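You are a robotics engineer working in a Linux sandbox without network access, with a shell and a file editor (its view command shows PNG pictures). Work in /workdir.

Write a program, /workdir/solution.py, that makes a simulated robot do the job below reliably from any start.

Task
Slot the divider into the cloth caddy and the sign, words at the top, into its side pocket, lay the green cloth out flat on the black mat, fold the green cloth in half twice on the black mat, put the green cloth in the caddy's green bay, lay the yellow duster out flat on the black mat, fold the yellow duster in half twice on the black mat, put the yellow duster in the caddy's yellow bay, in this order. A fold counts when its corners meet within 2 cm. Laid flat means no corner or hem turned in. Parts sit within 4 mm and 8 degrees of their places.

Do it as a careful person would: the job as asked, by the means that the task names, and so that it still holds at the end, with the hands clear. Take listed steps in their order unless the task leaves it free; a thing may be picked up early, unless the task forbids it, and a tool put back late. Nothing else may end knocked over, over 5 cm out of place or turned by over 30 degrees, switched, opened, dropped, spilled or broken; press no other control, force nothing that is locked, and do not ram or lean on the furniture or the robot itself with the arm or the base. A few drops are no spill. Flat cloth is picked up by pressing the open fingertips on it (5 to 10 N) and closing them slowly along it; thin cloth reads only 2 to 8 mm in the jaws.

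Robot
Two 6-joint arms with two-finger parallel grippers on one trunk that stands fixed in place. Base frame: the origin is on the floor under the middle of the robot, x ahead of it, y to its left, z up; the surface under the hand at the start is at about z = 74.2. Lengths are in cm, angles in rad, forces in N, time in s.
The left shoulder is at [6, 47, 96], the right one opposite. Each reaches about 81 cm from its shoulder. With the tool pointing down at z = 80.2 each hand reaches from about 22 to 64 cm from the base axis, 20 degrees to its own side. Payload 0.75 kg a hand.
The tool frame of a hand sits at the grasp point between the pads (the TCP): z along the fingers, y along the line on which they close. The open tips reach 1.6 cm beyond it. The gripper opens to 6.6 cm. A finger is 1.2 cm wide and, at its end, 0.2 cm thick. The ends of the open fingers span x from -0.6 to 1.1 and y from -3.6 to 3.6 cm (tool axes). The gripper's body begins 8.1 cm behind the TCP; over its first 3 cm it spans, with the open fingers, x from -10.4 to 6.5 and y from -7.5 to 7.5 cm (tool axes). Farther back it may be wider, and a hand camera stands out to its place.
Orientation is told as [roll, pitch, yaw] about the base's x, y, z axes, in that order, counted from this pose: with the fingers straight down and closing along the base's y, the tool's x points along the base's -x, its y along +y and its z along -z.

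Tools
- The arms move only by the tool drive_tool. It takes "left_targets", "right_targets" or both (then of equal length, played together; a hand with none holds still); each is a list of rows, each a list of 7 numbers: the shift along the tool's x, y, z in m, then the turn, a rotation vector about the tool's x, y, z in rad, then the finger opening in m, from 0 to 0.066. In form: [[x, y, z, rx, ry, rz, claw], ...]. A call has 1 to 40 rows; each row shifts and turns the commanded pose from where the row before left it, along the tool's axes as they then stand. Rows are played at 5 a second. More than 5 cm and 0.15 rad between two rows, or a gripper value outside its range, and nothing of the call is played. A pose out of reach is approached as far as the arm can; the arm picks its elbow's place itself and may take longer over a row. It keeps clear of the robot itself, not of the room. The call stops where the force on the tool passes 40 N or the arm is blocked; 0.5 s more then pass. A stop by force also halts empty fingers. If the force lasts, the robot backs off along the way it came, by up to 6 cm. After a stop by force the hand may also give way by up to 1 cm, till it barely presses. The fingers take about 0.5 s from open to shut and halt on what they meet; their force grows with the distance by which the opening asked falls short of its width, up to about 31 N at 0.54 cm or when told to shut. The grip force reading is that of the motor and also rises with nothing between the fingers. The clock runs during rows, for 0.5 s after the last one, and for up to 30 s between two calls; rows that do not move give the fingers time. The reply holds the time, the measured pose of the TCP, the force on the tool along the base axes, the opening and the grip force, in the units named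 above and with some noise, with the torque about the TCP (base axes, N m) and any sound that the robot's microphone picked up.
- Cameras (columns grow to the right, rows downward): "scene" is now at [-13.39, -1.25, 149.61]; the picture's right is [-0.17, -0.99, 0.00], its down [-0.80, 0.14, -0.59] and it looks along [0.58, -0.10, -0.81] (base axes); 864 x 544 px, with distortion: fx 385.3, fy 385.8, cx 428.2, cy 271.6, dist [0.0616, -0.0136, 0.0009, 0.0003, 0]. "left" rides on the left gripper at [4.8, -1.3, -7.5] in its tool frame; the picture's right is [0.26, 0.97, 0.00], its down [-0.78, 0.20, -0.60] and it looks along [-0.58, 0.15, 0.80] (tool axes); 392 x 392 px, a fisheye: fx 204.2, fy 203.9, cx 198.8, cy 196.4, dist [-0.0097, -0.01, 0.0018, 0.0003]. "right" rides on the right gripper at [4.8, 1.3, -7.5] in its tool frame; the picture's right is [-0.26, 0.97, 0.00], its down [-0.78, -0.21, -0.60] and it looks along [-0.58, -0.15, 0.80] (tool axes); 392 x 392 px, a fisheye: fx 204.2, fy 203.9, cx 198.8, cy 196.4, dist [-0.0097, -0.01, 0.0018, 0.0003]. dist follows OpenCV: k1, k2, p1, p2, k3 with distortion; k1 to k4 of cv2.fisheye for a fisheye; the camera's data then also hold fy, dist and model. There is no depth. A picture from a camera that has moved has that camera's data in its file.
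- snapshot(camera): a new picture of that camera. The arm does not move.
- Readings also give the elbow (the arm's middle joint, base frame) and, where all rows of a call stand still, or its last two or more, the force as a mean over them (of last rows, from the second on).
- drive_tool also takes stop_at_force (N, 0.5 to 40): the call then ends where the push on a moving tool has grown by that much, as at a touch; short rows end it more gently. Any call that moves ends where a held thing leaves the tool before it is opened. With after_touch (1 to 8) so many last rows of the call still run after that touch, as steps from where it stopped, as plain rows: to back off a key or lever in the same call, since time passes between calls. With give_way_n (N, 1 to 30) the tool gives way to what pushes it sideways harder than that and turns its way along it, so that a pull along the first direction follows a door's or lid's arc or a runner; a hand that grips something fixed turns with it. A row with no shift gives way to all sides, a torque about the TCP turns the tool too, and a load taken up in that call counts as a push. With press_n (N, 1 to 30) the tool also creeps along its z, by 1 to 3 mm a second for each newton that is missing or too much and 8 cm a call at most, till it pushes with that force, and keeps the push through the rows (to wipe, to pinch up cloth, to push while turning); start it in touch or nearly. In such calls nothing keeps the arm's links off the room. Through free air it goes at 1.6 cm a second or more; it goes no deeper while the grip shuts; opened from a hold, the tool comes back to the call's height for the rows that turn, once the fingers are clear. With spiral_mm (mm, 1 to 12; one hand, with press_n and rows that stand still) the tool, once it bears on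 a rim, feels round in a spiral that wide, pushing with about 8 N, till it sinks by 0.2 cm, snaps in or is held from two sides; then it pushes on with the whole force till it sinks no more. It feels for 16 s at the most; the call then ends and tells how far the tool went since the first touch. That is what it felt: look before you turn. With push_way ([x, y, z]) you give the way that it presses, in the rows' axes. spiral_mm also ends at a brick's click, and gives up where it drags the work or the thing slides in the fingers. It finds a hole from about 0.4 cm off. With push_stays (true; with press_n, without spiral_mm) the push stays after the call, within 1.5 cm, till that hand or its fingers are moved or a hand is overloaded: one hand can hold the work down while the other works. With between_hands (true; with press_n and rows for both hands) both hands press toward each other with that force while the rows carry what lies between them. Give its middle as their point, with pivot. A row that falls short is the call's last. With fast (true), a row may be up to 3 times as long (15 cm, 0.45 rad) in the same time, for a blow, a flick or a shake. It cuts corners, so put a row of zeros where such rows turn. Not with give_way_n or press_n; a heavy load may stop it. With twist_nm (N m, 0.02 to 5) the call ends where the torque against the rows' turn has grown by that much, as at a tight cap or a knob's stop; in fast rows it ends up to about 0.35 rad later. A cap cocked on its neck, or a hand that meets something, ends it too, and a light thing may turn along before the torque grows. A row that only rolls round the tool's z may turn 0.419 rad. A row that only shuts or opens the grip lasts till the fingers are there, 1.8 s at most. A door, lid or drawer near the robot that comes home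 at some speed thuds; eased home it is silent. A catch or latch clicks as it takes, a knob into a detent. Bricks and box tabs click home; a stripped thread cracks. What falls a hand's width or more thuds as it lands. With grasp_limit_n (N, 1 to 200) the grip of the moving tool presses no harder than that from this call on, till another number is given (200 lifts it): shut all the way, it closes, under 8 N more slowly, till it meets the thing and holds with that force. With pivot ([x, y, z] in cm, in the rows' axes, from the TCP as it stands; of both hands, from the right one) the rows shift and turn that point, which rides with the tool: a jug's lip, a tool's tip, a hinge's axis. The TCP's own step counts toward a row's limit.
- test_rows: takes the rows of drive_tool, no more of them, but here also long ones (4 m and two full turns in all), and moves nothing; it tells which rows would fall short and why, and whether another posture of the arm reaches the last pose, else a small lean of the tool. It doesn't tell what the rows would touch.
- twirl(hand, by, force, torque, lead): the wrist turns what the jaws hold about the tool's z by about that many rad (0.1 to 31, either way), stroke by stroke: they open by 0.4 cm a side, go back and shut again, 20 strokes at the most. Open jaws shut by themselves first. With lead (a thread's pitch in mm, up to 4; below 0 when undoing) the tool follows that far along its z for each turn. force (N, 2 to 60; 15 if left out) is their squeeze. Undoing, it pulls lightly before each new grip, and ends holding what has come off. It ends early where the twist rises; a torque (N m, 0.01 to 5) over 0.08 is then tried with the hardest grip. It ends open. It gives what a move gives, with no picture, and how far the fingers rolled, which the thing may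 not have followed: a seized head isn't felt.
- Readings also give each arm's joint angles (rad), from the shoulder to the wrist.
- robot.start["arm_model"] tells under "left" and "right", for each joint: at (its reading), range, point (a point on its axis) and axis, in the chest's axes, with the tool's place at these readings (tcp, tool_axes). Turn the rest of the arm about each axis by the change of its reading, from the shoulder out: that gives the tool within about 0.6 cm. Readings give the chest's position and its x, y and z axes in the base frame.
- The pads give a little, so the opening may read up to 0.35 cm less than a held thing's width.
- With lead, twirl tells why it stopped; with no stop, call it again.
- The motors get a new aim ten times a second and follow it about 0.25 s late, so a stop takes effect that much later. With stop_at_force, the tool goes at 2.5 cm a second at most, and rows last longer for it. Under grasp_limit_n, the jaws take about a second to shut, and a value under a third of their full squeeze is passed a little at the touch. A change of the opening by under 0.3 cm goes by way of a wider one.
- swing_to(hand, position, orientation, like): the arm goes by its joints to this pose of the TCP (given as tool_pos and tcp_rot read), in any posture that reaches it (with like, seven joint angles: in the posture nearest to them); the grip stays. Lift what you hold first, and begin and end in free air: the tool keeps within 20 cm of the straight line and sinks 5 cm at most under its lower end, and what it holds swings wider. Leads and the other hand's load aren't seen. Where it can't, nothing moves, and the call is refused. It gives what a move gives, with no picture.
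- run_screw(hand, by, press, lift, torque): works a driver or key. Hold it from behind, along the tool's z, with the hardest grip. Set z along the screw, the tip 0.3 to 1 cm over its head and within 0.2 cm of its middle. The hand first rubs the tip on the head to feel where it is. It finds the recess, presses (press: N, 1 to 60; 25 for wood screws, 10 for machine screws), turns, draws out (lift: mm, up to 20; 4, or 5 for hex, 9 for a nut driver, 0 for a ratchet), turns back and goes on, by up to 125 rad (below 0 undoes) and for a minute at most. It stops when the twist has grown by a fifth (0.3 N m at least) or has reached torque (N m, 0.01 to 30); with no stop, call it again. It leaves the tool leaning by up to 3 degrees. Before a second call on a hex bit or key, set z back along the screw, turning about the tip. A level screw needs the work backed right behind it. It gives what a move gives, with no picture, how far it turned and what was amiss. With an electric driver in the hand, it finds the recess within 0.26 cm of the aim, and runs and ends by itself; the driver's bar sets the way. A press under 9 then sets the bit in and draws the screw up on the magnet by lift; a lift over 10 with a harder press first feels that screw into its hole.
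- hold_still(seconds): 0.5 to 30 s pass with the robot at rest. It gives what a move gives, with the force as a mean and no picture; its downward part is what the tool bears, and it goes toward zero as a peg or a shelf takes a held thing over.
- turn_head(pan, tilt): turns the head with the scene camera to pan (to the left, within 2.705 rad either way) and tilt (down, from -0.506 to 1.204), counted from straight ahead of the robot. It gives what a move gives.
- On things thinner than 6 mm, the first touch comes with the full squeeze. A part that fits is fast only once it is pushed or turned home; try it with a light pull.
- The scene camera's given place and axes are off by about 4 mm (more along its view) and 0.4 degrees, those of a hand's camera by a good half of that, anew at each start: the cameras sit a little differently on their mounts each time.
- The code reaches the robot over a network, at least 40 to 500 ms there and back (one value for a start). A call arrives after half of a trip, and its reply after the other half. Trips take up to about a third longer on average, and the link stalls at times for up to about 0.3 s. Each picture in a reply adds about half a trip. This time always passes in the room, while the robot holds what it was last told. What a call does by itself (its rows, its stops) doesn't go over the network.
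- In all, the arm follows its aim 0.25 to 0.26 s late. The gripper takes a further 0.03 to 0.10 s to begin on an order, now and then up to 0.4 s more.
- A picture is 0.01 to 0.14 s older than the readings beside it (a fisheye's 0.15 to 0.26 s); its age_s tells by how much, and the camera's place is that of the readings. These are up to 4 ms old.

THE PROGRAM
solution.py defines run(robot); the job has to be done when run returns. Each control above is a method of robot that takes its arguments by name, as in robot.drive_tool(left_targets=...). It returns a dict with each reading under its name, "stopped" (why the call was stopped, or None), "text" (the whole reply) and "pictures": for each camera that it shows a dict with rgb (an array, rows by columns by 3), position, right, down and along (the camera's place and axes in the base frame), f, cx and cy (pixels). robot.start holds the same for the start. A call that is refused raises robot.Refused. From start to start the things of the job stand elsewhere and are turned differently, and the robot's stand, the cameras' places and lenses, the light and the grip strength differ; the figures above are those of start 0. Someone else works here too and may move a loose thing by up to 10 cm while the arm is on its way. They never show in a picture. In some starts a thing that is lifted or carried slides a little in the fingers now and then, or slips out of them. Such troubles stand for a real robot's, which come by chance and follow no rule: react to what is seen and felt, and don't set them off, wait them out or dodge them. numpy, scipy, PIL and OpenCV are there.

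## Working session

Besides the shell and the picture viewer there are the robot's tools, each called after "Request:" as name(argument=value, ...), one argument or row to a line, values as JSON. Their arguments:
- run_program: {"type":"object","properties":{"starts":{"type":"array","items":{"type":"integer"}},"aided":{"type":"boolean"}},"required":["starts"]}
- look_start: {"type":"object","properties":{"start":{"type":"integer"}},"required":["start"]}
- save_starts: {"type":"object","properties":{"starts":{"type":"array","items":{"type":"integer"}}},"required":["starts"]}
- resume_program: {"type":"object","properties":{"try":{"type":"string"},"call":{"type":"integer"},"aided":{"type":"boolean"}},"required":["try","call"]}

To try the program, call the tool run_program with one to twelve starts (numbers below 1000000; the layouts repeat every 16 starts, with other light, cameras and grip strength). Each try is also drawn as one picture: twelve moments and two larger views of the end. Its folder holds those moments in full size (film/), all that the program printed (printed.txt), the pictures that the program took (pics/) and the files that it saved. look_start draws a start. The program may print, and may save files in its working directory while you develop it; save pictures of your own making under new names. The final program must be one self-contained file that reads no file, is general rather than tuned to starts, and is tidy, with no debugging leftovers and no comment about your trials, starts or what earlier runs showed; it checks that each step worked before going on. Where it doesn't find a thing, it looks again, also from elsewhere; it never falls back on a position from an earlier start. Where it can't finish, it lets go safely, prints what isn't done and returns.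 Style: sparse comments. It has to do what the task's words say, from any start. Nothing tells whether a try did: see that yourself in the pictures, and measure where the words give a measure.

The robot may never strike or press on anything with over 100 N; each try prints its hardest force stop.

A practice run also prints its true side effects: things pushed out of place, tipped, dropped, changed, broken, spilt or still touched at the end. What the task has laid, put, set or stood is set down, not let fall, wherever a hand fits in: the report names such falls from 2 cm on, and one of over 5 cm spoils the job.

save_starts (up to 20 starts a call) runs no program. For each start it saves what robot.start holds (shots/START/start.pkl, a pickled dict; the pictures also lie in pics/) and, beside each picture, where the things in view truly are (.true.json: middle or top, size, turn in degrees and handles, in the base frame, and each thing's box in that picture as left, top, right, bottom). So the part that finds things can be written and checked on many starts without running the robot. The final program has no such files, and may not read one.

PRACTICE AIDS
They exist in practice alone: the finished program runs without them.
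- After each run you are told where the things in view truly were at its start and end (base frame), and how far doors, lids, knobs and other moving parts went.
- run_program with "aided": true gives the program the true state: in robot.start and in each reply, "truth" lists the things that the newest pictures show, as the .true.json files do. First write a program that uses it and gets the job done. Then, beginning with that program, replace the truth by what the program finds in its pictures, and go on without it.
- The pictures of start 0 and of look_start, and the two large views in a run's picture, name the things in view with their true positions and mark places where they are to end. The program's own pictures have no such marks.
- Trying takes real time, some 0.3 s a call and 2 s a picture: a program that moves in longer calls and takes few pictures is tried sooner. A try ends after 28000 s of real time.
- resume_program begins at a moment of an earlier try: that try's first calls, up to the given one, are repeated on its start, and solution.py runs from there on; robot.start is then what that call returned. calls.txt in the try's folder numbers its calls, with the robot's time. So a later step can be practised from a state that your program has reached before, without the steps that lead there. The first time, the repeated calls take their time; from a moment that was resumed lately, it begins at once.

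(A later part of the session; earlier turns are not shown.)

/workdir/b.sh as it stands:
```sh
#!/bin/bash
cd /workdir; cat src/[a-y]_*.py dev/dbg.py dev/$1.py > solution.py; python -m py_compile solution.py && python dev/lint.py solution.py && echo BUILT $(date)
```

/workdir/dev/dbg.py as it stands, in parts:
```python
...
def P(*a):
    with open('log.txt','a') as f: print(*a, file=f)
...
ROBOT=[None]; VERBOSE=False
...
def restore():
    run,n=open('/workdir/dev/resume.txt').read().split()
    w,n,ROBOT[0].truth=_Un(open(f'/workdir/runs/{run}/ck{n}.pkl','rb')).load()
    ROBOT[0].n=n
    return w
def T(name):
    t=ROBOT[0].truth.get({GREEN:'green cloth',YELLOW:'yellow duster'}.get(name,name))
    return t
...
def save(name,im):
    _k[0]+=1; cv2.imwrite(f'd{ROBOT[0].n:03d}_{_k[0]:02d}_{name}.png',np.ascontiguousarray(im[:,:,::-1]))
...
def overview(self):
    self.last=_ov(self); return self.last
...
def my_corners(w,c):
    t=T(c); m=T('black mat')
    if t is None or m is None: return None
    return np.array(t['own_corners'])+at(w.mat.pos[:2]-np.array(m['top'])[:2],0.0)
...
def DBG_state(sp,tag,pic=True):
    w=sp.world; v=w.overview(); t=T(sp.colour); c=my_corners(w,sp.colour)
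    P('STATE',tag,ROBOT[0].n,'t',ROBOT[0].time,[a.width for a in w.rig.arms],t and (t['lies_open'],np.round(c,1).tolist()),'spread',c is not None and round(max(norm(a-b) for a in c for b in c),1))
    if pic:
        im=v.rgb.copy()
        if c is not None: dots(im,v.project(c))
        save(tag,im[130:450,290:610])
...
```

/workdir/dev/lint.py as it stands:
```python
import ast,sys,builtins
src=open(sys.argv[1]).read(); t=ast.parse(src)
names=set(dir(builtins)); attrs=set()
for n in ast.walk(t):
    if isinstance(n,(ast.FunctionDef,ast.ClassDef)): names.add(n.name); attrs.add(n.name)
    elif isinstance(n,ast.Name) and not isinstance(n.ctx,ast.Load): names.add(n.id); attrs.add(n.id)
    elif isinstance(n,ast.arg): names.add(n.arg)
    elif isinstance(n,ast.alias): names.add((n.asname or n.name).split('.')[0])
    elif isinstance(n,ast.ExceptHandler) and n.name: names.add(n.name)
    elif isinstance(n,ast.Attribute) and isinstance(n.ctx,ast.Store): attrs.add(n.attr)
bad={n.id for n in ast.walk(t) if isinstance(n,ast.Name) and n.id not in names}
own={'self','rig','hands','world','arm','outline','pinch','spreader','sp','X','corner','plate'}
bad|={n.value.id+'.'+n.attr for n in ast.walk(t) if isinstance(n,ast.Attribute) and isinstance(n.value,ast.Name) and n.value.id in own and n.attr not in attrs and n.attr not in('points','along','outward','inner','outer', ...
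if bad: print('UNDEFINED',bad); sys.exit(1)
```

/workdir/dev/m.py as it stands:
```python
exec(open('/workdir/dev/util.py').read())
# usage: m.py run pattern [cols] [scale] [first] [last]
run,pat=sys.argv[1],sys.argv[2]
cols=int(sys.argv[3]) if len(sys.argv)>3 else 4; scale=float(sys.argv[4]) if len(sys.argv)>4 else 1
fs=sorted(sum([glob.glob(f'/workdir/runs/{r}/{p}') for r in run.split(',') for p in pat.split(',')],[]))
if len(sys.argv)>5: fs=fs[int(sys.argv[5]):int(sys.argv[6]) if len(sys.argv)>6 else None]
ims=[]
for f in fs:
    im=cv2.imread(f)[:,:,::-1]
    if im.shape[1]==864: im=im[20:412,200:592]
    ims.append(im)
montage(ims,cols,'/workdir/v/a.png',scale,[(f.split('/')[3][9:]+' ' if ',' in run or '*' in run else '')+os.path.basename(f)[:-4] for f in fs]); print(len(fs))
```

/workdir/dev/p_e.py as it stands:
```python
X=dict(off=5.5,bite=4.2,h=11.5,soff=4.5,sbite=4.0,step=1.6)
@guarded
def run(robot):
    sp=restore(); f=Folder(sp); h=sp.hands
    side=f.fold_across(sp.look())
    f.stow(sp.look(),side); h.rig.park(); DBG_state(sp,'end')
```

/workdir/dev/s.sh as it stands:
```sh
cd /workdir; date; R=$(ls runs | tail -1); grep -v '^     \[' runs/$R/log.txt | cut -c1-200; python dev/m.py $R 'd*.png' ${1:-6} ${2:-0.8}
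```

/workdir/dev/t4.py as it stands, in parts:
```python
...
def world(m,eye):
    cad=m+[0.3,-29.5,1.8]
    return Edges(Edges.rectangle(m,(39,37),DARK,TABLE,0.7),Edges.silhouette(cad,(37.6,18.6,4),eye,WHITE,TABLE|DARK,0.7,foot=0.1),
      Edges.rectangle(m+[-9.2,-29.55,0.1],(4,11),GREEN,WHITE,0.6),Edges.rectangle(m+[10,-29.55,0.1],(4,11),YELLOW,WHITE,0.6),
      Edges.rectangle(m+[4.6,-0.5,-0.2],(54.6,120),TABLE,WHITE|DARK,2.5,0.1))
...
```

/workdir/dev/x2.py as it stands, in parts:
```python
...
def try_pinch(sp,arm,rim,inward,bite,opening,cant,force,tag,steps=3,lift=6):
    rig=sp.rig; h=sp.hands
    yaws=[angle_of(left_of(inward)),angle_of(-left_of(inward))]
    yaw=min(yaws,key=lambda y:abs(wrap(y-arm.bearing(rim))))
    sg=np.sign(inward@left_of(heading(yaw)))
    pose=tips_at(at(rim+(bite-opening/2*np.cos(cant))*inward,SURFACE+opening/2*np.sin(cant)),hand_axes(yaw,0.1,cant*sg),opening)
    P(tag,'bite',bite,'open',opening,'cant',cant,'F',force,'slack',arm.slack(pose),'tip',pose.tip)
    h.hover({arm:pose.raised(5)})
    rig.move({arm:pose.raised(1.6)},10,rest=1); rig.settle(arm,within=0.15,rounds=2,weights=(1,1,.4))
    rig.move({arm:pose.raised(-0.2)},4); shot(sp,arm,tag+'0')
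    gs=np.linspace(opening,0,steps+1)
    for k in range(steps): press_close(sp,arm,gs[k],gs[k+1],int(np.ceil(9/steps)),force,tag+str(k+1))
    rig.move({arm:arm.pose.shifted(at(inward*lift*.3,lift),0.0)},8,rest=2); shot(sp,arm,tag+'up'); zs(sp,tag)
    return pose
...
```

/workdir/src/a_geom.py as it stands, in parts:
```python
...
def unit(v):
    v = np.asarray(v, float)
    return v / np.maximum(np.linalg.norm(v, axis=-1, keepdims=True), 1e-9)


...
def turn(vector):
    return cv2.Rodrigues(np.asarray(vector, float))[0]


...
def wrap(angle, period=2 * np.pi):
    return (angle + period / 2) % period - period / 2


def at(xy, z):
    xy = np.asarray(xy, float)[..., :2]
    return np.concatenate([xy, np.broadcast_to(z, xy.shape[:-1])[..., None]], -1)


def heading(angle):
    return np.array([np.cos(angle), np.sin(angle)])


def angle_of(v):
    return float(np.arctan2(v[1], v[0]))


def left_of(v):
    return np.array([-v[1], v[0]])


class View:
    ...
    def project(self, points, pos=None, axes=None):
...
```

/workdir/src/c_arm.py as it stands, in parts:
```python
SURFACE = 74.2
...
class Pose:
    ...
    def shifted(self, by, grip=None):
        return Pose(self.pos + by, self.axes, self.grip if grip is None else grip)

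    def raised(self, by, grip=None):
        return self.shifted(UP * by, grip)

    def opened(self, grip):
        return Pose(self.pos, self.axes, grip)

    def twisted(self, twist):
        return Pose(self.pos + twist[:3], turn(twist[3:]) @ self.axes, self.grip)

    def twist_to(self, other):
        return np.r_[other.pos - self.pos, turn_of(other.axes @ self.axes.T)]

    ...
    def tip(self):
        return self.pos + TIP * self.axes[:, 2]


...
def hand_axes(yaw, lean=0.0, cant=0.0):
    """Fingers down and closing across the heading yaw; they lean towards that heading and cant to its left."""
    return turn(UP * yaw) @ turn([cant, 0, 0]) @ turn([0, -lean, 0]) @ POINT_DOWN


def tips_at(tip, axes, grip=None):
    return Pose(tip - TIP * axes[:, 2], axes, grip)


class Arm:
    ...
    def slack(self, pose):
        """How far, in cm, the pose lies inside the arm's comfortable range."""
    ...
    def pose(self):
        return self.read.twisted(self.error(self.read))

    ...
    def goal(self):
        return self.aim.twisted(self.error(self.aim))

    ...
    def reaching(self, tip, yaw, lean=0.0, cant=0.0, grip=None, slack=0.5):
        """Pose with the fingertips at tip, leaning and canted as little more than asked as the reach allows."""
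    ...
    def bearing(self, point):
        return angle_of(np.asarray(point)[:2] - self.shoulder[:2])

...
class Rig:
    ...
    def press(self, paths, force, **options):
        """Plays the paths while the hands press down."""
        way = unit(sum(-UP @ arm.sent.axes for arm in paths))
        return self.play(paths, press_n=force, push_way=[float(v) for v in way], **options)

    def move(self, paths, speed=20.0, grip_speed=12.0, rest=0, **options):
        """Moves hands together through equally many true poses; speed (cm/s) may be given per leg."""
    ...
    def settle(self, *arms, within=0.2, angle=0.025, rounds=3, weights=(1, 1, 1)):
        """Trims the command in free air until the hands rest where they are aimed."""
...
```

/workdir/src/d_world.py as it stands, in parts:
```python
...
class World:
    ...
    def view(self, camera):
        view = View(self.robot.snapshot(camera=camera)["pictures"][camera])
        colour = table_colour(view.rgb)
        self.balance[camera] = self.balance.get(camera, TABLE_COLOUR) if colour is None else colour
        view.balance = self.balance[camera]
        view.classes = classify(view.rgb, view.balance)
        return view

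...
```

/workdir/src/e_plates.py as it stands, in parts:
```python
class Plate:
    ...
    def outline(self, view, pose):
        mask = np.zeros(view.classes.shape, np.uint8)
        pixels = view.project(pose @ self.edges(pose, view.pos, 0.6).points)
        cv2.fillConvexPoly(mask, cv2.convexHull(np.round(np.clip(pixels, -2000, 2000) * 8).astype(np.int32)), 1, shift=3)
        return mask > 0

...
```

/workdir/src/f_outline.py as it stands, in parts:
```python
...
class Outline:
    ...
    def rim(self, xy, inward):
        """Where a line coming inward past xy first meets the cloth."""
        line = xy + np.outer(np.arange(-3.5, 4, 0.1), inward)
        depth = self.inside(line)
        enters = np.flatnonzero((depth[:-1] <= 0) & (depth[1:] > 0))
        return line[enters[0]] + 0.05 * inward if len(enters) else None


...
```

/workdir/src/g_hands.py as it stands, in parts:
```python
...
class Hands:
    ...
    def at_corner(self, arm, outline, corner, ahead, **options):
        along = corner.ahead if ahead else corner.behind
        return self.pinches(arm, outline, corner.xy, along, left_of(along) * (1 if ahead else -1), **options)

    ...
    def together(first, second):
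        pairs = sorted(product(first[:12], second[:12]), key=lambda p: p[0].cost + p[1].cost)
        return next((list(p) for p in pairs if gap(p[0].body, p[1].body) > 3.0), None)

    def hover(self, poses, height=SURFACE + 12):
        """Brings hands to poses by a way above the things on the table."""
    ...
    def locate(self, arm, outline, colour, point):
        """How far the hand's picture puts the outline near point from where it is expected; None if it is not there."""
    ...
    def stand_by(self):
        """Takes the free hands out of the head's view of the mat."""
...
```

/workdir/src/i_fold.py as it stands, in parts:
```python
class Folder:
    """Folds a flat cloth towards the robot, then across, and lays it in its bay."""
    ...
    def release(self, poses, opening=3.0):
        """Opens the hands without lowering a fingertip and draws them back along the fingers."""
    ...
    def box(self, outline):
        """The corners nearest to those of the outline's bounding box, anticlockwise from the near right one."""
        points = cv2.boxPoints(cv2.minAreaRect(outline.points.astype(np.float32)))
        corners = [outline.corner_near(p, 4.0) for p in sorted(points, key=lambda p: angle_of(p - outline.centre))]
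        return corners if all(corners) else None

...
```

```bash
cd /workdir; echo "025_start48 291" > dev/resume.txt; grep "^LOOK 291" runs/025_start48/log.txt; cat > dev/x3.py <<'E'
def zs(sp,tag=''):
    v=sp.world.overview(); c=my_corners(sp.world,sp.colour)
    P('  ',tag,'n',ROBOT[0].n,'w',[a.width for a in sp.rig.arms],np.round(c-[0,0,74.2],1).tolist(),T(sp.colour)['lies_open'])
def shot(sp,arm,tag):
    v=sp.world.view(arm.name); save(tag,v.rgb[20:300,56:336])
def watch(sp,arm,point,far=13):
    d=heading(-arm.side*np.pi/2)
    sp.hands.hover({arm:tips_at(at(point-d*(far-8),SURFACE+4.5)-at(d*5,0.),hand_axes(-arm.side*np.pi/2,0.6),6.6)})
    sp.eye=arm,at(point,SURFACE+1.5)
def side(sp,tag):
    arm,point=sp.eye
    v=sp.world.view(arm.name); c=v.project(point).astype(int)
    im=np.pad(v.rgb,((100,100),(100,100),(0,0)))[c[1]+30:c[1]+170,c[0]+30:c[0]+170]
    save(tag,cv2.resize(im,(280,280),interpolation=cv2.INTER_CUBIC))
E
cat > dev/e.py <<'E'
@guarded
def run(robot):
    sp=restore(); h=sp.hands; rig=sp.rig; L,R=rig.arms
    o=h.outline(sp.colour); zs(sp,'start')
    c=my_corners(sp.world,sp.colour); fl=max(c,key=lambda q:q[0]+q[1])[:2]; nl=max(c,key=lambda q:-q[0]+q[1])[:2]
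    watch(sp,R,fl+[0,-3]); side(sp,'far0')
    # light sweep outward over the far hem
    for k,(z,force) in enumerate(((0.5,0),(0.0,3))):
        a=L.reaching(at(fl+[-5,-1.5],SURFACE+z),-np.pi/2,0.3,0.0,0.0); b=a.shifted([8,0,0])
        h.hover({L:a.raised(4)}); rig.move({L:a.raised(1)},8,rest=1); rig.settle(L,within=0.12); rig.move({L:a},4,rest=1)
        P('sweep',L.pose.tip-[0,0,74.2]); side(sp,'sw%da'%k)
        for j in (0.6,1):
            p=a.shifted(np.array([8,0,0])*j)
            if force: rig.move({L:p},5,press_n=force)
            else: rig.move({L:p},5)
            P('   at',L.pose.tip-[0,0,74.2]); side(sp,'sw%d'%k)
        rig.move({L:L.goal.raised(6)}); side(sp,'sw%dend'%k); zs(sp,'swept')
    # current pinch at the near left corner
    o=h.outline(sp.colour); cn=min(o.corners,key=lambda q:q.xy[0]-q.xy[1])
    watch(sp,R,cn.xy+[1,-4])
    p=h.at_corner(L,o,cn,True)[0]; P(p.rim,p.inward)
    h.hover({L:p.pose.raised(5)}); rig.move({L:p.pose.raised(1.3)},10,rest=1); rig.settle(L,within=.15,rounds=2); rig.move({L:p.pose.raised(-.4)},4); side(sp,'p0')
    gs=[4.5,3,1.5,0]
    for k in range(3):
        grips=np.r_[[gs[k]]*2,np.linspace(gs[k],gs[k+1],4)[1:],gs[k+1]]
        rig.press({L:[L.aim.shifted(L.aim.axes[:,0]*0.012*(j%2),g) for j,g in enumerate(grips)]},6); side(sp,'p%d'%(k+1)); shot(sp,L,'own')
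    P('w',L.width)
    rig.move({L:L.pose.shifted([2,0,7],0.0)},8,rest=3); side(sp,'up'); shot(sp,L,'own')
    end=tips_at(p.pose.tip+[-0.5,0,2.0],hand_axes(p.pose.facing,0.1,0.4*np.sign(left_of(heading(p.pose.facing))[0])),0.0)
    rig.move({L:end},8,rest=2); side(sp,'down')
    Folder(sp).release({L:L.goal}); side(sp,'free'); zs(sp,'free')
E
cat dev/x3.py dev/e.py > dev/p_e.py; ./b.sh p_e
```

```text
LOOK 291 t 484.5 wall 816 held [] area 0.93 (0.9, [[30.8, 11.0, 74.3], [30.6, -16.2, 74.3], [54.8, -17.0, 75.6], [53.9, 9.3, 75.2]])
BUILT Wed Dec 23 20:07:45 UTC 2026
```

Request:
resume_program(
  try="025_start48",
  call=291,
  aided=true,
)

```text
start 48: the program ran to its end; ended at 508 s after 24 calls; force stops 0; side effects: wipes yellow is still touched; picture: runs/026_start48/film.png
truly, at the start (base frame, cm): red divider middle [49.1, -4.4, 76.7], turned -99.0 degrees; white sign middle [39.9, -11.1, 77.7], turned -113.0 degrees; green cloth middle [36.3, 24.5, 76.8], its own corners [[39.5, 33.0, 74.5], [32.6, 26.1, 74.3], [31.8, 15.7, 74.4], [36.8, 34.6, 78.0]], 19% lying open; black mat top [47.7, -6.5, 74.2], turned -90.0 degrees; caddy's green bay top [38.4, -36.0, 74.4], turned -90.0 degrees; yellow duster middle [56.7, 24.0, 75.5], its own corners [[58.2, 31.0, 74.1], [60.7, 19.9, 74.1], [59.5, 19.0, 77.2], [52.8, 35.1, 74.2]], 31% lying open; caddy's yellow bay top [57.6, -36.0, 74.4], turned -90.0 degrees; cloth caddy middle [48.0, -37.0, 76.0], turned -90.0 degrees
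truly, at the end (base frame, cm): red divider middle [48.0, -35.9, 76.9], turned -90.0 degrees; white sign middle [48.1, -46.3, 77.9], turned -180.0 degrees; green cloth middle [39.5, -37.2, 76.1], its own corners [[43.5, -31.1, 77.9], [45.4, -32.0, 75.9], [44.8, -30.8, 76.0], [44.7, -29.6, 74.7]], 25% lying open; black mat top [47.7, -6.5, 74.2], turned -90.0 degrees; caddy's green bay top [38.4, -36.0, 74.4], turned -90.0 degrees; yellow duster middle [49.0, -1.2, 74.6], its own corners [[44.4, 16.6, 74.1], [32.1, -7.7, 74.4], [55.0, -18.4, 75.6], [59.5, 7.6, 75.2]], 82% lying open; caddy's yellow bay top [57.6, -36.0, 74.4], turned -90.0 degrees; cloth caddy middle [48.0, -37.0, 76.0], turned -90.0 degrees
CRASH
```

```bash
cd /workdir; bash dev/s.sh 5 1
```

```text
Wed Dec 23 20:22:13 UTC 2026
   start n 293 w [4.54, 4.54] [[31.4, 12.2, 0.1], [31.2, -15.0, 0.1], [55.4, -15.8, 1.4], [54.5, 10.5, 1.0]] 0.9
sweep [49.47  9.03  0.68]
   at [54.04  8.93  0.53]
   at [57.48  8.8   1.35]
   swept n 309 w [0.0, 6.59] [[39.3, 16.7, -0.1], [31.9, -9.5, 0.2], [55.7, -16.4, 1.4], [59.5, 9.5, 1.0]] 0.88
sweep [49.55  9.05  0.45]
Traceback (most recent call last):
  File "solution.py", line 1686, in run
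    try: fn(ROBOT[0])
         ~~^^^^^^^^^^
  File "solution.py", line 1829, in run
    if force: rig.move({L:p},5,press_n=force)
              ~~~~~~~~^^^^^^^^^^^^^^^^^^^^^^^
  File "solution.py", line 514, in move
    return self.play({arm: s[1:] + [s[-1]] * rest for arm, s in steps.items()}, **options)
           ~~~~~~~~~^^^^^^^^^^^^^^^^^^^^^^^^^^^^^^^^^^^^^^^^^^^^^^^^^^^^^^^^^^^^^^^^^^^^^^
  File "solution.py", line 1723, in play
    r=_play(self,paths,*a,**k)
  File "solution.py", line 485, in play
    way = arm.sent.axes @ options["push_way"]
                          ~~~~~~~^^^^^^^^^^^^
KeyError: 'push_way'

6
```

View /workdir/v/a.png

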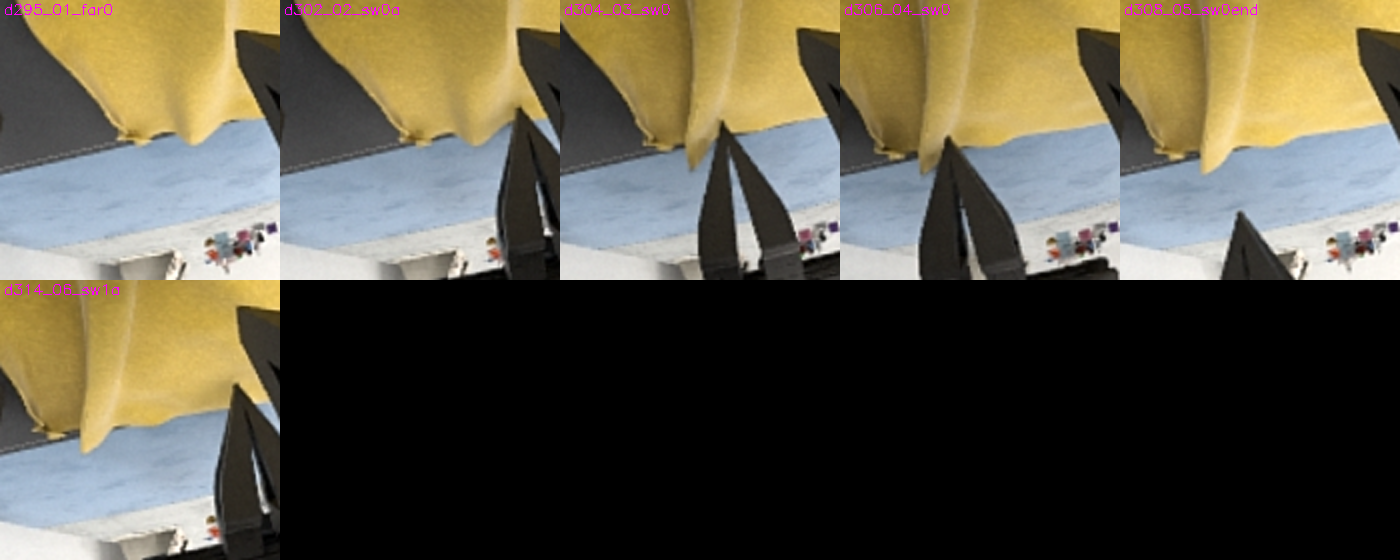

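```bash
cd /workdir; sed -i 's/save(tag,cv2.resize(im,(280,280)/save(tag,cv2.resize(im[::-1,::-1],(280,280)/' dev/x3.py; cat >> dev/x3.py <<'E'
def steps_close(sp,arm,poses,force,tag,own=False):
    "poses: list of lists of true poses"
    for k,path in enumerate(poses):
        rows=[arm.aim]*2+[arm.aim.twisted(path0.twist_to(p)).opened(p.grip) for path0,p in path]
        rows=[r.shifted(r.axes[:,0]*0.012*(j%2)) for j,r in enumerate(rows+rows[-1:])]
        sp.rig.press({arm:rows},force); side(sp,tag+str(k+1)); own and shot(sp,arm,'own')
        P('     ',tag,k,'w',arm.width,'tip',arm.pose.tip-[0,0,74.2],arm.force)
def scoop_pose(spot,inward,yaw,lean,g,cant,stack,share=1.0,g0=None):
    sg=np.sign(inward@left_of(heading(yaw)))
    axes=hand_axes(yaw,lean,cant*sg)
    y=at(inward*np.cos(cant),np.sin(cant))
    inner=at(spot-inward*(1-share)*((g0 or g)-g)/2,SURFACE+min(stack,g*np.sin(cant)))
    return tips_at(inner-y*g/2,axes,g)
def scoop(sp,arm,rim,inward,bite,g0,stack,cmax,force,tag,share=1.0,steps=3,yaw=None,lean=0.1,c0=0.0):
    rig=sp.rig
    if yaw is None: yaw=min([angle_of(left_of(inward)),angle_of(-left_of(inward))],key=lambda y:abs(wrap(y-arm.bearing(rim))))
    cant=lambda g: min(np.arcsin(min(stack/max(g,1e-3),1)),cmax)
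    pose=lambda g: scoop_pose(rim+bite*inward,inward,yaw,lean,g,cant(g),stack,share,g0)
    p=pose(g0); P(tag,'bite',bite,'g0',g0,'stack',stack,'cmax',cmax,'F',force,'slack',arm.slack(p),arm.slack(pose(0)))
    sp.hands.hover({arm:p.raised(5)}); rig.move({arm:p.raised(1.3)},10,rest=1); rig.settle(arm,within=.15,rounds=2); rig.move({arm:p.raised(-.4)},4); side(sp,tag+'0')
    gs=np.linspace(g0,0,3*steps+1)
    steps_close(sp,arm,[[(pose(gs[3*k]),pose(g)) for g in gs[3*k+1:3*k+4]] for k in range(steps)],force,tag)
    return p
def lift_and_drop(sp,arm,p,inward,tag,h=2.0,cant=0.4):
    rig=sp.rig; yaw=p.facing; sg=np.sign(inward@left_of(heading(yaw)))
    rig.move({arm:tips_at(at(p.tip[:2]+2*inward,SURFACE+6),hand_axes(yaw,.1,0.0),0.0)},8,rest=3); side(sp,tag+'up'); P('    w',arm.width)
    rig.move({arm:tips_at(at(p.tip[:2]+0.5*inward,SURFACE+h),hand_axes(yaw,0.1,cant*sg),0.0)},8,rest=2); side(sp,tag+'down')
    Folder(sp).release({arm:arm.goal}); side(sp,tag+'free'); zs(sp,tag)
E
cat > dev/e.py <<'E'
@guarded
def run(robot):
    sp=restore(); h=sp.hands; rig=sp.rig; L,R=rig.arms
    for tag,k,args in (('a',0,dict(bite=2.7,g0=4.5,stack=0.0,cmax=0,force=6,share=0.0)),('b',1,dict(bite=1.5,g0=3.0,stack=0.15,cmax=0.4,force=5,share=1.0)),('c',2,dict(bite=2.0,g0=3.0,stack=0.6,cmax=0.5,force=4,share=0.5))):
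        h.stand_by()
        o=h.outline(sp.colour); cs=sorted(o.corners,key=lambda q:q.xy[0]-q.xy[1]); nl=cs[0]; nr=min(o.corners,key=lambda q:q.xy[0]+q.xy[1])
        along=unit(nr.xy-nl.xy); inward=left_of(along)
        if k==1: arm,eye,rim=R,L,o.rim(nr.xy-1.5*along,inward)
        elif k==0: arm,eye,rim=L,R,o.rim(nl.xy+1.5*along,inward)
        else: arm,eye,rim=L,R,o.rim(nl.xy+9*along,inward)
        watch(sp,eye,rim+inward,12)
        p=scoop(sp,arm,rim,inward,tag=tag,**args)
        lift_and_drop(sp,arm,p,inward,tag)
E
cat dev/x3.py dev/e.py > dev/p_e.py; ./b.sh p_e
```

```text
BUILT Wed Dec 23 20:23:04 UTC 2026
```

Request:
resume_program(
  try="025_start48",
  call=291,
  aided=true,
)

```text
start 48: the program ran to its end; ended at 558 s after 63 calls; force stops 5, the hardest at 56 N; side effects: none; picture: runs/027_start48/film.png
truly, at the start (base frame, cm): red divider middle [49.1, -4.4, 76.7], turned -99.0 degrees; white sign middle [39.9, -11.1, 77.7], turned -113.0 degrees; green cloth middle [36.3, 24.5, 76.8], its own corners [[39.5, 33.0, 74.5], [32.6, 26.1, 74.3], [31.8, 15.7, 74.4], [36.8, 34.6, 78.0]], 19% lying open; black mat top [47.7, -6.5, 74.2], turned -90.0 degrees; caddy's green bay top [38.4, -36.0, 74.4], turned -90.0 degrees; yellow duster middle [56.7, 24.0, 75.5], its own corners [[58.2, 31.0, 74.1], [60.7, 19.9, 74.1], [59.5, 19.0, 77.2], [52.8, 35.1, 74.2]], 31% lying open; caddy's yellow bay top [57.6, -36.0, 74.4], turned -90.0 degrees; cloth caddy middle [48.0, -37.0, 76.0], turned -90.0 degrees
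truly, at the end (base frame, cm): red divider middle [48.0, -35.9, 76.9], turned -90.0 degrees; white sign middle [48.1, -46.3, 77.9], turned -180.0 degrees; green cloth middle [39.5, -37.2, 76.1], its own corners [[43.5, -31.1, 77.9], [45.4, -32.0, 75.9], [44.8, -30.8, 76.0], [44.7, -29.6, 74.7]], 25% lying open; black mat top [47.7, -6.5, 74.2], turned -90.0 degrees; yellow duster middle [42.8, -3.4, 74.5], its own corners [[28.5, 9.3, 74.3], [30.9, -17.3, 74.4], [55.2, -16.8, 75.6], [53.2, 9.6, 75.3]], 93% lying open; cloth caddy middle [48.0, -37.0, 76.0], turned -90.0 degrees
```

```bash
cd /workdir; bash dev/s.sh 7 1
```

```text
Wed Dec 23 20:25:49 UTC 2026
a bite 2.7 g0 4.5 stack 0.0 cmax 0 F 6 slack 5.327090791184167 5.327090791184167
   ! 297 493.5 ['stopped in row 2 (left hand): the force on the tool passed its limit at 42 N (the readings are from after the stop) (hand on the other arm); the commanded pose is now the measured one
   ! 298 495.2 ['stopped in row 6 (left hand): the force on the tool passed its limit at 40 N (the readings are from after the stop) (hand on the other arm); the commanded pose is now the measured one
      a 0 w 3.01 tip [32.22  8.05  4.89] [-0.5 -5.2 11.1]
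      a 1 w 1.54 tip [31.87  8.35  4.97] [ 0.9 -8.2 10.3]
      a 2 w 0.0 tip [31.54  8.63  5.06] [ 1.8 -6.7 10.5]
    w 0.0
   ! 308 503.9 ['stopped in row 5 (left hand): the force on the tool passed its limit at 56 N (the readings are from after the stop) (hand on the other arm); the commanded pose is now the measured one
   a n 312 w [4.51, 6.59] [[31.3, 12.0, 0.1], [31.3, -14.9, 0.2], [55.5, -15.9, 1.4], [54.5, 10.5, 1.0]] 0.9
b bite 1.5 g0 3.0 stack 0.15 cmax 0.4 F 5 slack 3.9719331267811517 1.7260890621286957
   ! 317 517.6 ['stopped in row 3 (right hand): the force on the tool passed its limit at 50 N (the readings are from after the stop) (hand on the other arm); the commanded pose is now the measured on
   ! 318 519.8 ['stopped in row 9 (right hand): the force on the tool passed its limit at 42 N (the readings are from after the stop) (hand on the other arm); the commanded pose is now the measured on
      b 0 w 2.05 tip [ 34.13 -12.27   5.19] [-0.9 -1.3  9.4]
      b 1 w 0.96 tip [ 34.6  -12.41   4.67] [ 2.7  1.7 -0.6]
      b 2 w 0.0 tip [ 35.46 -12.4    4.46] [-0.2  0.6  2.1]
    w 0.0
   b n 332 w [6.56, 4.45] [[31.4, 11.9, 0.1], [31.2, -13.5, 0.2], [55.6, -15.9, 1.4], [54.5, 10.5, 1.0]] 0.87
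c bite 2.0 g0 3.0 stack 0.6 cmax 0.5 F 4 slack 5.418453967222714 4.081683708116504
      c 0 w 1.98 tip [31.88  3.29  0.57] [ 0.9 -4.9  4.8]
      c 1 w 0.99 tip [32.07  3.4   0.52] [-0.7 -1.4 10.3]
      c 2 w 0.0 tip [31.94  3.69  0.26] [-3.2  2.2  7.8]
    w 0.0
   c n 354 w [4.51, 6.4] [[29.1, 10.5, 0.1], [31.5, -16.1, 0.2], [55.8, -15.6, 1.4], [53.8, 10.8, 1.1]] 0.93
21
```

View /workdir/v/a.png

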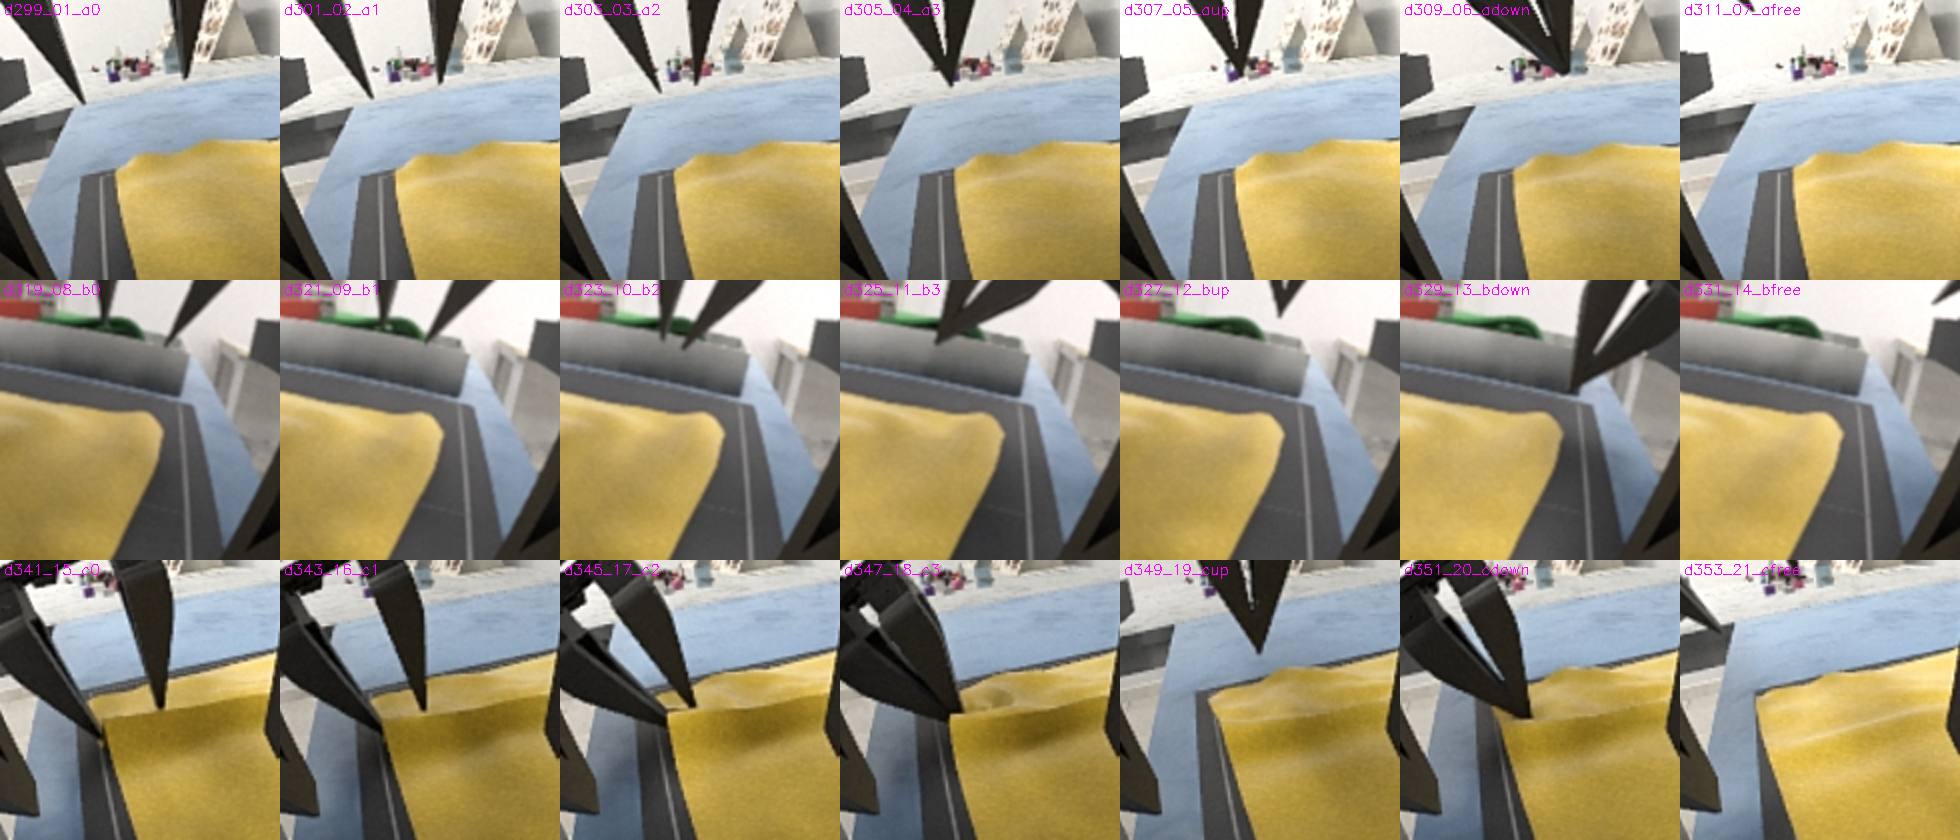

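```bash
cd /workdir; python - <<'E'
s=open('dev/x3.py').read()
s=s.replace("def watch(sp,arm,point,far=13):","def watch(sp,arm,point,far=20):")
s=s.replace("tips_at(at(point-d*(far-8),SURFACE+4.5)-at(d*5,0.),hand_axes(-arm.side*np.pi/2,0.6),6.6)","tips_at(at(point-d*far,SURFACE+6),hand_axes(-arm.side*np.pi/2,0.9),6.6)")
s=s.replace("[c[1]+30:c[1]+170,c[0]+30:c[0]+170]","[c[1]+55:c[1]+145,c[0]+55:c[0]+145]")
s=s.replace("""    v=sp.world.view(arm.name); save(tag,v.rgb[20:300,56:336])""","""    v=sp.world.view(arm.name); c=v.project(arm.read.tip).astype(int); save(tag,cv2.resize(v.rgb[c[1]-90:c[1]+70,c[0]-80:c[0]+80][::-1,::-1],(280,280),interpolation=cv2.INTER_CUBIC))""")
s=s.replace("side(sp,tag+str(k+1)); own and shot(sp,arm,'own')","shot(sp,arm,tag+str(k+1))").replace("side(sp,tag+'0')","shot(sp,arm,tag+'0')")
s=s.replace("side(sp,tag+'up');","shot(sp,arm,tag+'up');")
open('dev/x3.py','w').write(s)
s=open('dev/e.py').read()
s=s.replace("watch(sp,eye,rim+inward,12)","watch(sp,eye,rim+inward,16)")
s=s.replace("dict(bite=2.0,g0=3.0,stack=0.6,cmax=0.5,force=4,share=0.5)","dict(bite=2.0,g0=3.0,stack=0.1,cmax=0.0,force=6,share=0.5)")
open('dev/e.py','w').write(s)
E
cat dev/x3.py dev/e.py > dev/p_e.py; ./b.sh p_e
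```

```text
BUILT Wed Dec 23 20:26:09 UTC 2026
```

Request:
resume_program(
  try="025_start48",
  call=291,
  aided=true,
)

```text
start 48: the program ran to its end; ended at 562 s after 62 calls; force stops 0; side effects: none; picture: runs/028_start48/film.png
truly, at the start (base frame, cm): red divider middle [49.1, -4.4, 76.7], turned -99.0 degrees; white sign middle [39.9, -11.1, 77.7], turned -113.0 degrees; green cloth middle [36.3, 24.5, 76.8], its own corners [[39.5, 33.0, 74.5], [32.6, 26.1, 74.3], [31.8, 15.7, 74.4], [36.8, 34.6, 78.0]], 19% lying open; black mat top [47.7, -6.5, 74.2], turned -90.0 degrees; caddy's green bay top [38.4, -36.0, 74.4], turned -90.0 degrees; yellow duster middle [56.7, 24.0, 75.5], its own corners [[58.2, 31.0, 74.1], [60.7, 19.9, 74.1], [59.5, 19.0, 77.2], [52.8, 35.1, 74.2]], 31% lying open; caddy's yellow bay top [57.6, -36.0, 74.4], turned -90.0 degrees; cloth caddy middle [48.0, -37.0, 76.0], turned -90.0 degrees
truly, at the end (base frame, cm): red divider middle [48.0, -35.9, 76.9], turned -90.0 degrees; green cloth middle [39.5, -37.2, 76.1], its own corners [[43.5, -31.1, 77.9], [45.4, -32.0, 75.9], [44.8, -30.8, 76.0], [44.7, -29.6, 74.7]], 25% lying open; black mat top [47.7, -6.5, 74.2], turned -90.0 degrees; yellow duster middle [42.4, -2.6, 74.4], its own corners [[29.2, 11.2, 74.3], [28.8, -15.6, 74.7], [54.3, -16.7, 75.6], [53.7, 9.8, 75.3]], 95% lying open; caddy's yellow bay top [57.6, -36.0, 74.4], turned -90.0 degrees; cloth caddy middle [48.0, -37.0, 76.0], turned -90.0 degrees
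```

```bash
cd /workdir; bash dev/s.sh 7 1
```

```text
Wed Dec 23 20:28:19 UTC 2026
a bite 2.7 g0 4.5 stack 0.0 cmax 0 F 6 slack 5.327090791184167 5.327090791184167
      a 0 w 3.01 tip [32.09 10.13  0.21] [-3.2  3.9  9.6]
      a 1 w 1.47 tip [32.54  9.86  0.23] [-1.5  2.2  9.4]
      a 2 w 0.22 tip [32.82  9.68  0.27] [-1.2  3.1  8.6]
    w 0.22
   a n 312 w [4.51, 6.59] [[31.8, 13.3, 0.1], [30.0, -13.3, 0.2], [55.1, -15.3, 1.5], [54.3, 11.1, 1.1]] 0.91
b bite 1.5 g0 3.0 stack 0.15 cmax 0.4 F 5 slack 4.104516988970037 2.630126358538834
      b 0 w 2.08 tip [ 30.43 -12.08   0.34] [-1.7 -2.1 12.3]
      b 1 w 0.96 tip [ 31.22 -11.97   0.41] [0.9 1.9 5.5]
      b 2 w 0.16 tip [ 32.42 -11.48   0.42] [-3.4 -3.3 13.2]
    w 0.13
   b n 333 w [6.59, 4.48] [[30.3, 12.7, 0.1], [29.4, -14.3, 0.5], [55.0, -15.5, 1.5], [54.3, 11.0, 1.1]] 0.95
c bite 2.0 g0 3.0 stack 0.1 cmax 0.0 F 6 slack 5.44684515238197 5.317644131634853
      c 0 w 2.02 tip [30.55  3.27  0.25] [-3.   4.5  7.3]
      c 1 w 1.02 tip [30.74  3.01  0.24] [-3.3  5.   7.2]
      c 2 w 0.0 tip [30.91  2.79  0.26] [-5.4  5.3  8. ]
    w 0.0
   c n 353 w [4.48, 6.59] [[29.8, 12.4, 0.1], [29.4, -14.4, 0.5], [54.9, -15.5, 1.4], [54.3, 11.0, 1.1]] 0.95
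21
```

View /workdir/v/a.png

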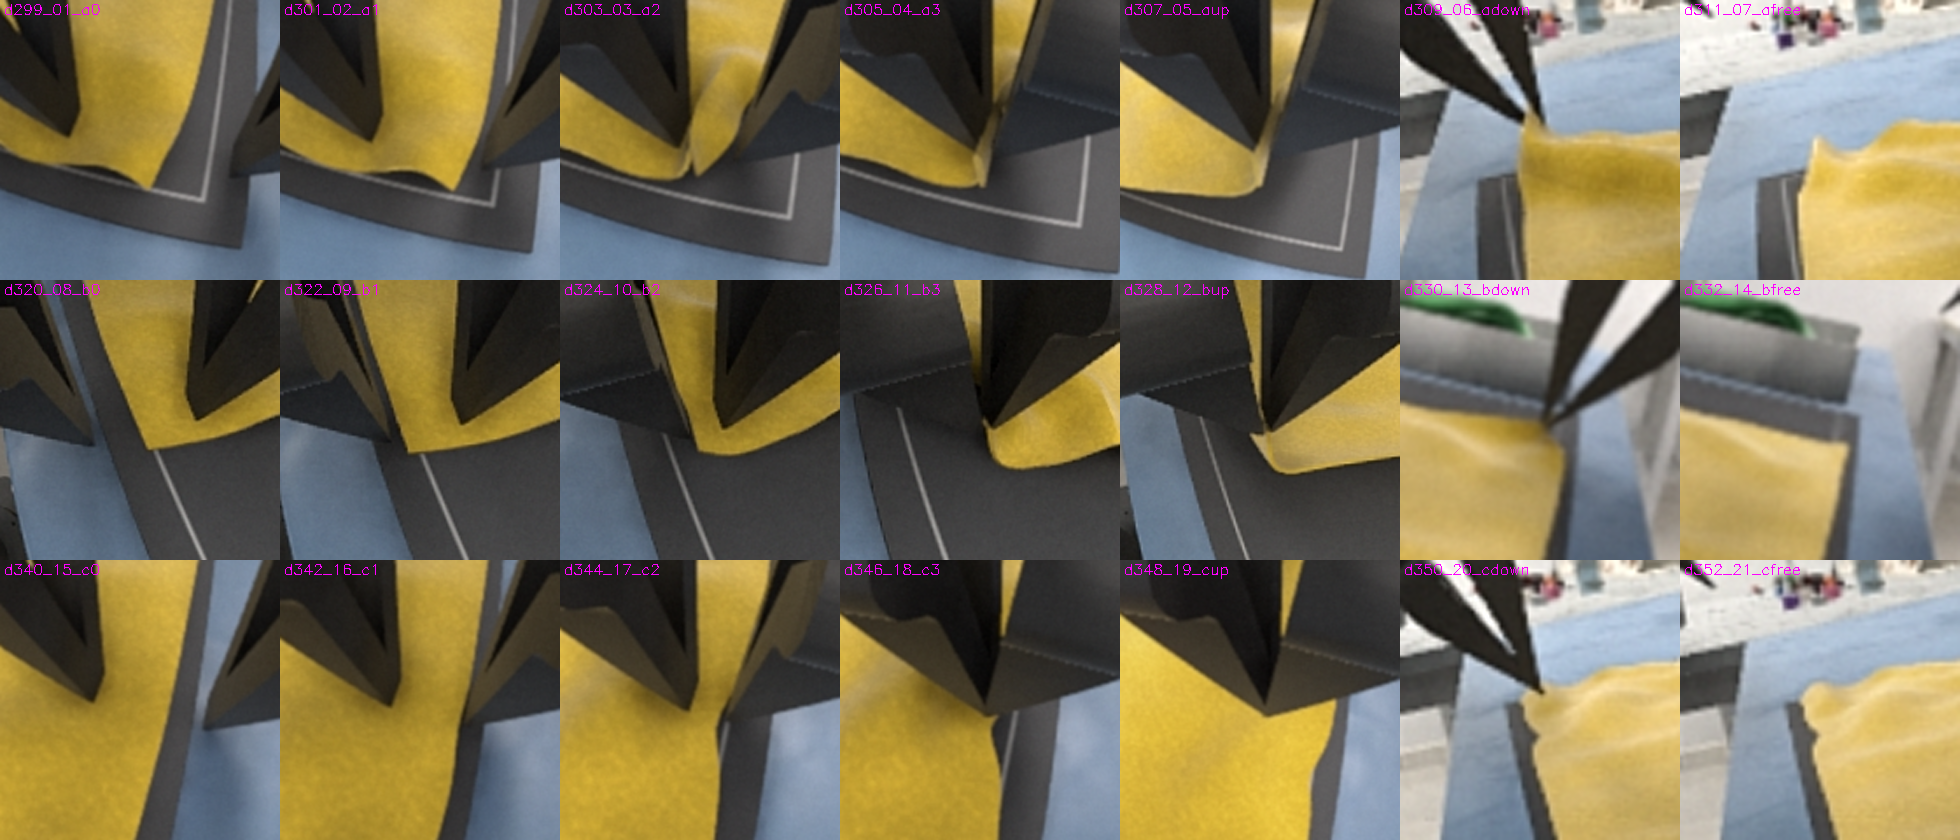

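```bash
cd /workdir; cat dev/ed.py; cat >> dev/x3.py <<'E'
def trial(sp,hem,bite,g0,stack,cmax,force,share,rows=7,off=1.5):
    h=sp.hands; rig=sp.rig
    h.stand_by(); o=h.outline(sp.colour)
    cs=Folder(sp).box(o)
    if not cs: P('no box'); return
    nr,fr,fl,nl=cs
    sets={'near':[(rig.left,nl,True),(rig.right,nr,False)],'far':[(rig.left,fl,False),(rig.right,fr,True)],
          'nside':[(rig.left,nl,False),(rig.right,nr,True)],'fside':[(rig.left,fl,True),(rig.right,fr,False)]}[hem]
    ps=h.together(*[h.at_corner(a,o,c,ah,bite=bite,opening=g0,offsets=(off,2.2,3.0)) for a,c,ah in sets])
    if not ps: P('no pinch'); return
    h.hover({p.arm:p.pose.raised(5) for p in ps})
    for p in ps:
        s=h.locate(p.arm,o,sp.colour,p.rim); p.pose=p.pose.shifted(at(s if s is not None else [0,0],0.))
    arms=[p.arm for p in ps]
    def tilt(p,g):
        c=min(np.arcsin(min(stack/max(g,0.4),1)),cmax)
        ax=turn(at(-left_of(p.inward),0.)*-c)@p.pose.axes
        y=at(p.inward*np.cos(c),np.sin(c))
        inner=p.pose.tip+at(p.inward*(g0/2-(1-share)*(g0-g)/2),g*np.sin(c))
        return tips_at(inner-y*g/2,ax,g)
    rig.move({p.arm:tilt(p,g0).raised(1.3) for p in ps},10,rest=1); rig.settle(*arms,within=0.12,rounds=3,weights=(1,1,.4))
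    rig.move({p.arm:tilt(p,g0).raised(-.4) for p in ps},4)
    b0=[(p.arm.pose.tip-tilt(p,g0).tip)[:2]@p.inward for p in ps]
    gs=np.r_[[g0]*2,np.linspace(g0,0,rows+1)[1:],0,0]
    rig.press({p.arm:[p.arm.aim.twisted(tilt(p,g0).twist_to(tilt(p,g))).opened(g).shifted(p.arm.aim.axes[:,0]*0.012*(k%2)) for k,g in enumerate(gs)] for p in ps},force)
    b1=[(p.arm.pose.tip-tilt(p,0).tip)[:2]@p.inward for p in ps]
    rig.move({p.arm:p.arm.pose.shifted(at(p.inward*1.5,4.5),0.0) for p in ps},8,rest=1)
    P('T',hem,'bite',bite,'g0',g0,'stack',stack,'cmax',cmax,'F',force,'share',share,'->',[a.width for a in arms],np.round(b0,1),np.round(b1,1))
    for a in arms: shot(sp,a,hem+a.name[0])
    ends={}
    for p in ps:
        sg=np.sign(p.inward@left_of(heading(p.pose.facing)))
        ends[p.arm]=p.arm.reaching(at(p.rim+(bite-0.5)*p.inward,SURFACE+1.3),p.pose.facing,0.1,0.4*sg,0.0)
    rig.move(ends,8,rest=1); Folder(sp).release(ends,2.0)
E
cat > dev/e.py <<'E'
DBG_aim=lambda *a:None
@guarded
def run(robot):
    sp=restore()
    trial(sp,'near',1.5,2.6,0.1,0.0,6,1.0)
    trial(sp,'nside',1.5,2.6,0.1,0.0,6,0.0)
    trial(sp,'near',1.2,2.4,0.1,0.3,6,0.5,off=4)
    trial(sp,'nside',1.8,3.0,0.1,0.3,6,0.5,off=4)
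    trial(sp,'near',1.5,2.6,0.1,0.0,9,0.5,off=6)
    trial(sp,'nside',1.5,2.6,0.2,0.4,6,0.5,off=7)
    trial(sp,'far',1.5,2.6,0.1,0.0,6,0.5)
    trial(sp,'fside',1.5,2.6,0.15,0.4,6,0.5)
    DBG_state(sp,'end')
E
cat dev/x3.py dev/e.py > dev/p_e.py; ./b.sh p_e
```

```text
def sub(f,a,b):
    f='/workdir/src/'+f; s=open(f).read(); assert s.count(a)==1,(f,a,s.count(a)); open(f,'w').write(s.replace(a,b))
def between(f,a,b,new):
    f='/workdir/src/'+f; s=open(f).read(); i=s.index(a); j=s.index(b,i) if b else len(s); open(f,'w').write(s[:i]+new+s[j:])
BUILT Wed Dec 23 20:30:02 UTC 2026
```

```bash
cd /workdir; sed -i 's/ax=turn(at(-left_of(p.inward),0.)\*-c)/ax=turn(at(-left_of(p.inward),0.)*c)/' dev/x3.py; cat dev/x3.py dev/e.py > dev/p_e.py; ./b.sh p_e
```

```text
BUILT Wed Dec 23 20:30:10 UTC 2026
```

Request:
resume_program(
  try="025_start48",
  call=291,
  aided=true,
)

```text
start 48: the program ran to its end; ended at 633 s after 108 calls; force stops 2, the hardest at 40 N; side effects: none; picture: runs/029_start48/film.png
truly, at the start (base frame, cm): red divider middle [49.1, -4.4, 76.7], turned -99.0 degrees; white sign middle [39.9, -11.1, 77.7], turned -113.0 degrees; green cloth middle [36.3, 24.5, 76.8], its own corners [[39.5, 33.0, 74.5], [32.6, 26.1, 74.3], [31.8, 15.7, 74.4], [36.8, 34.6, 78.0]], 19% lying open; black mat top [47.7, -6.5, 74.2], turned -90.0 degrees; caddy's green bay top [38.4, -36.0, 74.4], turned -90.0 degrees; yellow duster middle [56.7, 24.0, 75.5], its own corners [[58.2, 31.0, 74.1], [60.7, 19.9, 74.1], [59.5, 19.0, 77.2], [52.8, 35.1, 74.2]], 31% lying open; caddy's yellow bay top [57.6, -36.0, 74.4], turned -90.0 degrees; cloth caddy middle [48.0, -37.0, 76.0], turned -90.0 degrees
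truly, at the end (base frame, cm): red divider middle [48.0, -35.9, 76.9], turned -90.0 degrees; white sign middle [48.1, -46.3, 77.9], turned -180.0 degrees; green cloth middle [39.5, -37.2, 76.1], its own corners [[43.5, -31.1, 77.9], [45.4, -32.0, 75.9], [44.8, -30.8, 76.0], [44.7, -29.6, 74.7]], 25% lying open; black mat top [47.7, -6.5, 74.2], turned -90.0 degrees; yellow duster middle [43.5, -3.4, 74.5], its own corners [[28.9, 9.3, 74.8], [31.8, -17.9, 74.4], [58.1, -16.2, 74.7], [54.0, 9.4, 75.0]], 95% lying open; caddy's yellow bay top [57.6, -36.0, 74.4], turned -90.0 degrees; cloth caddy middle [48.0, -37.0, 76.0], turned -90.0 degrees
```

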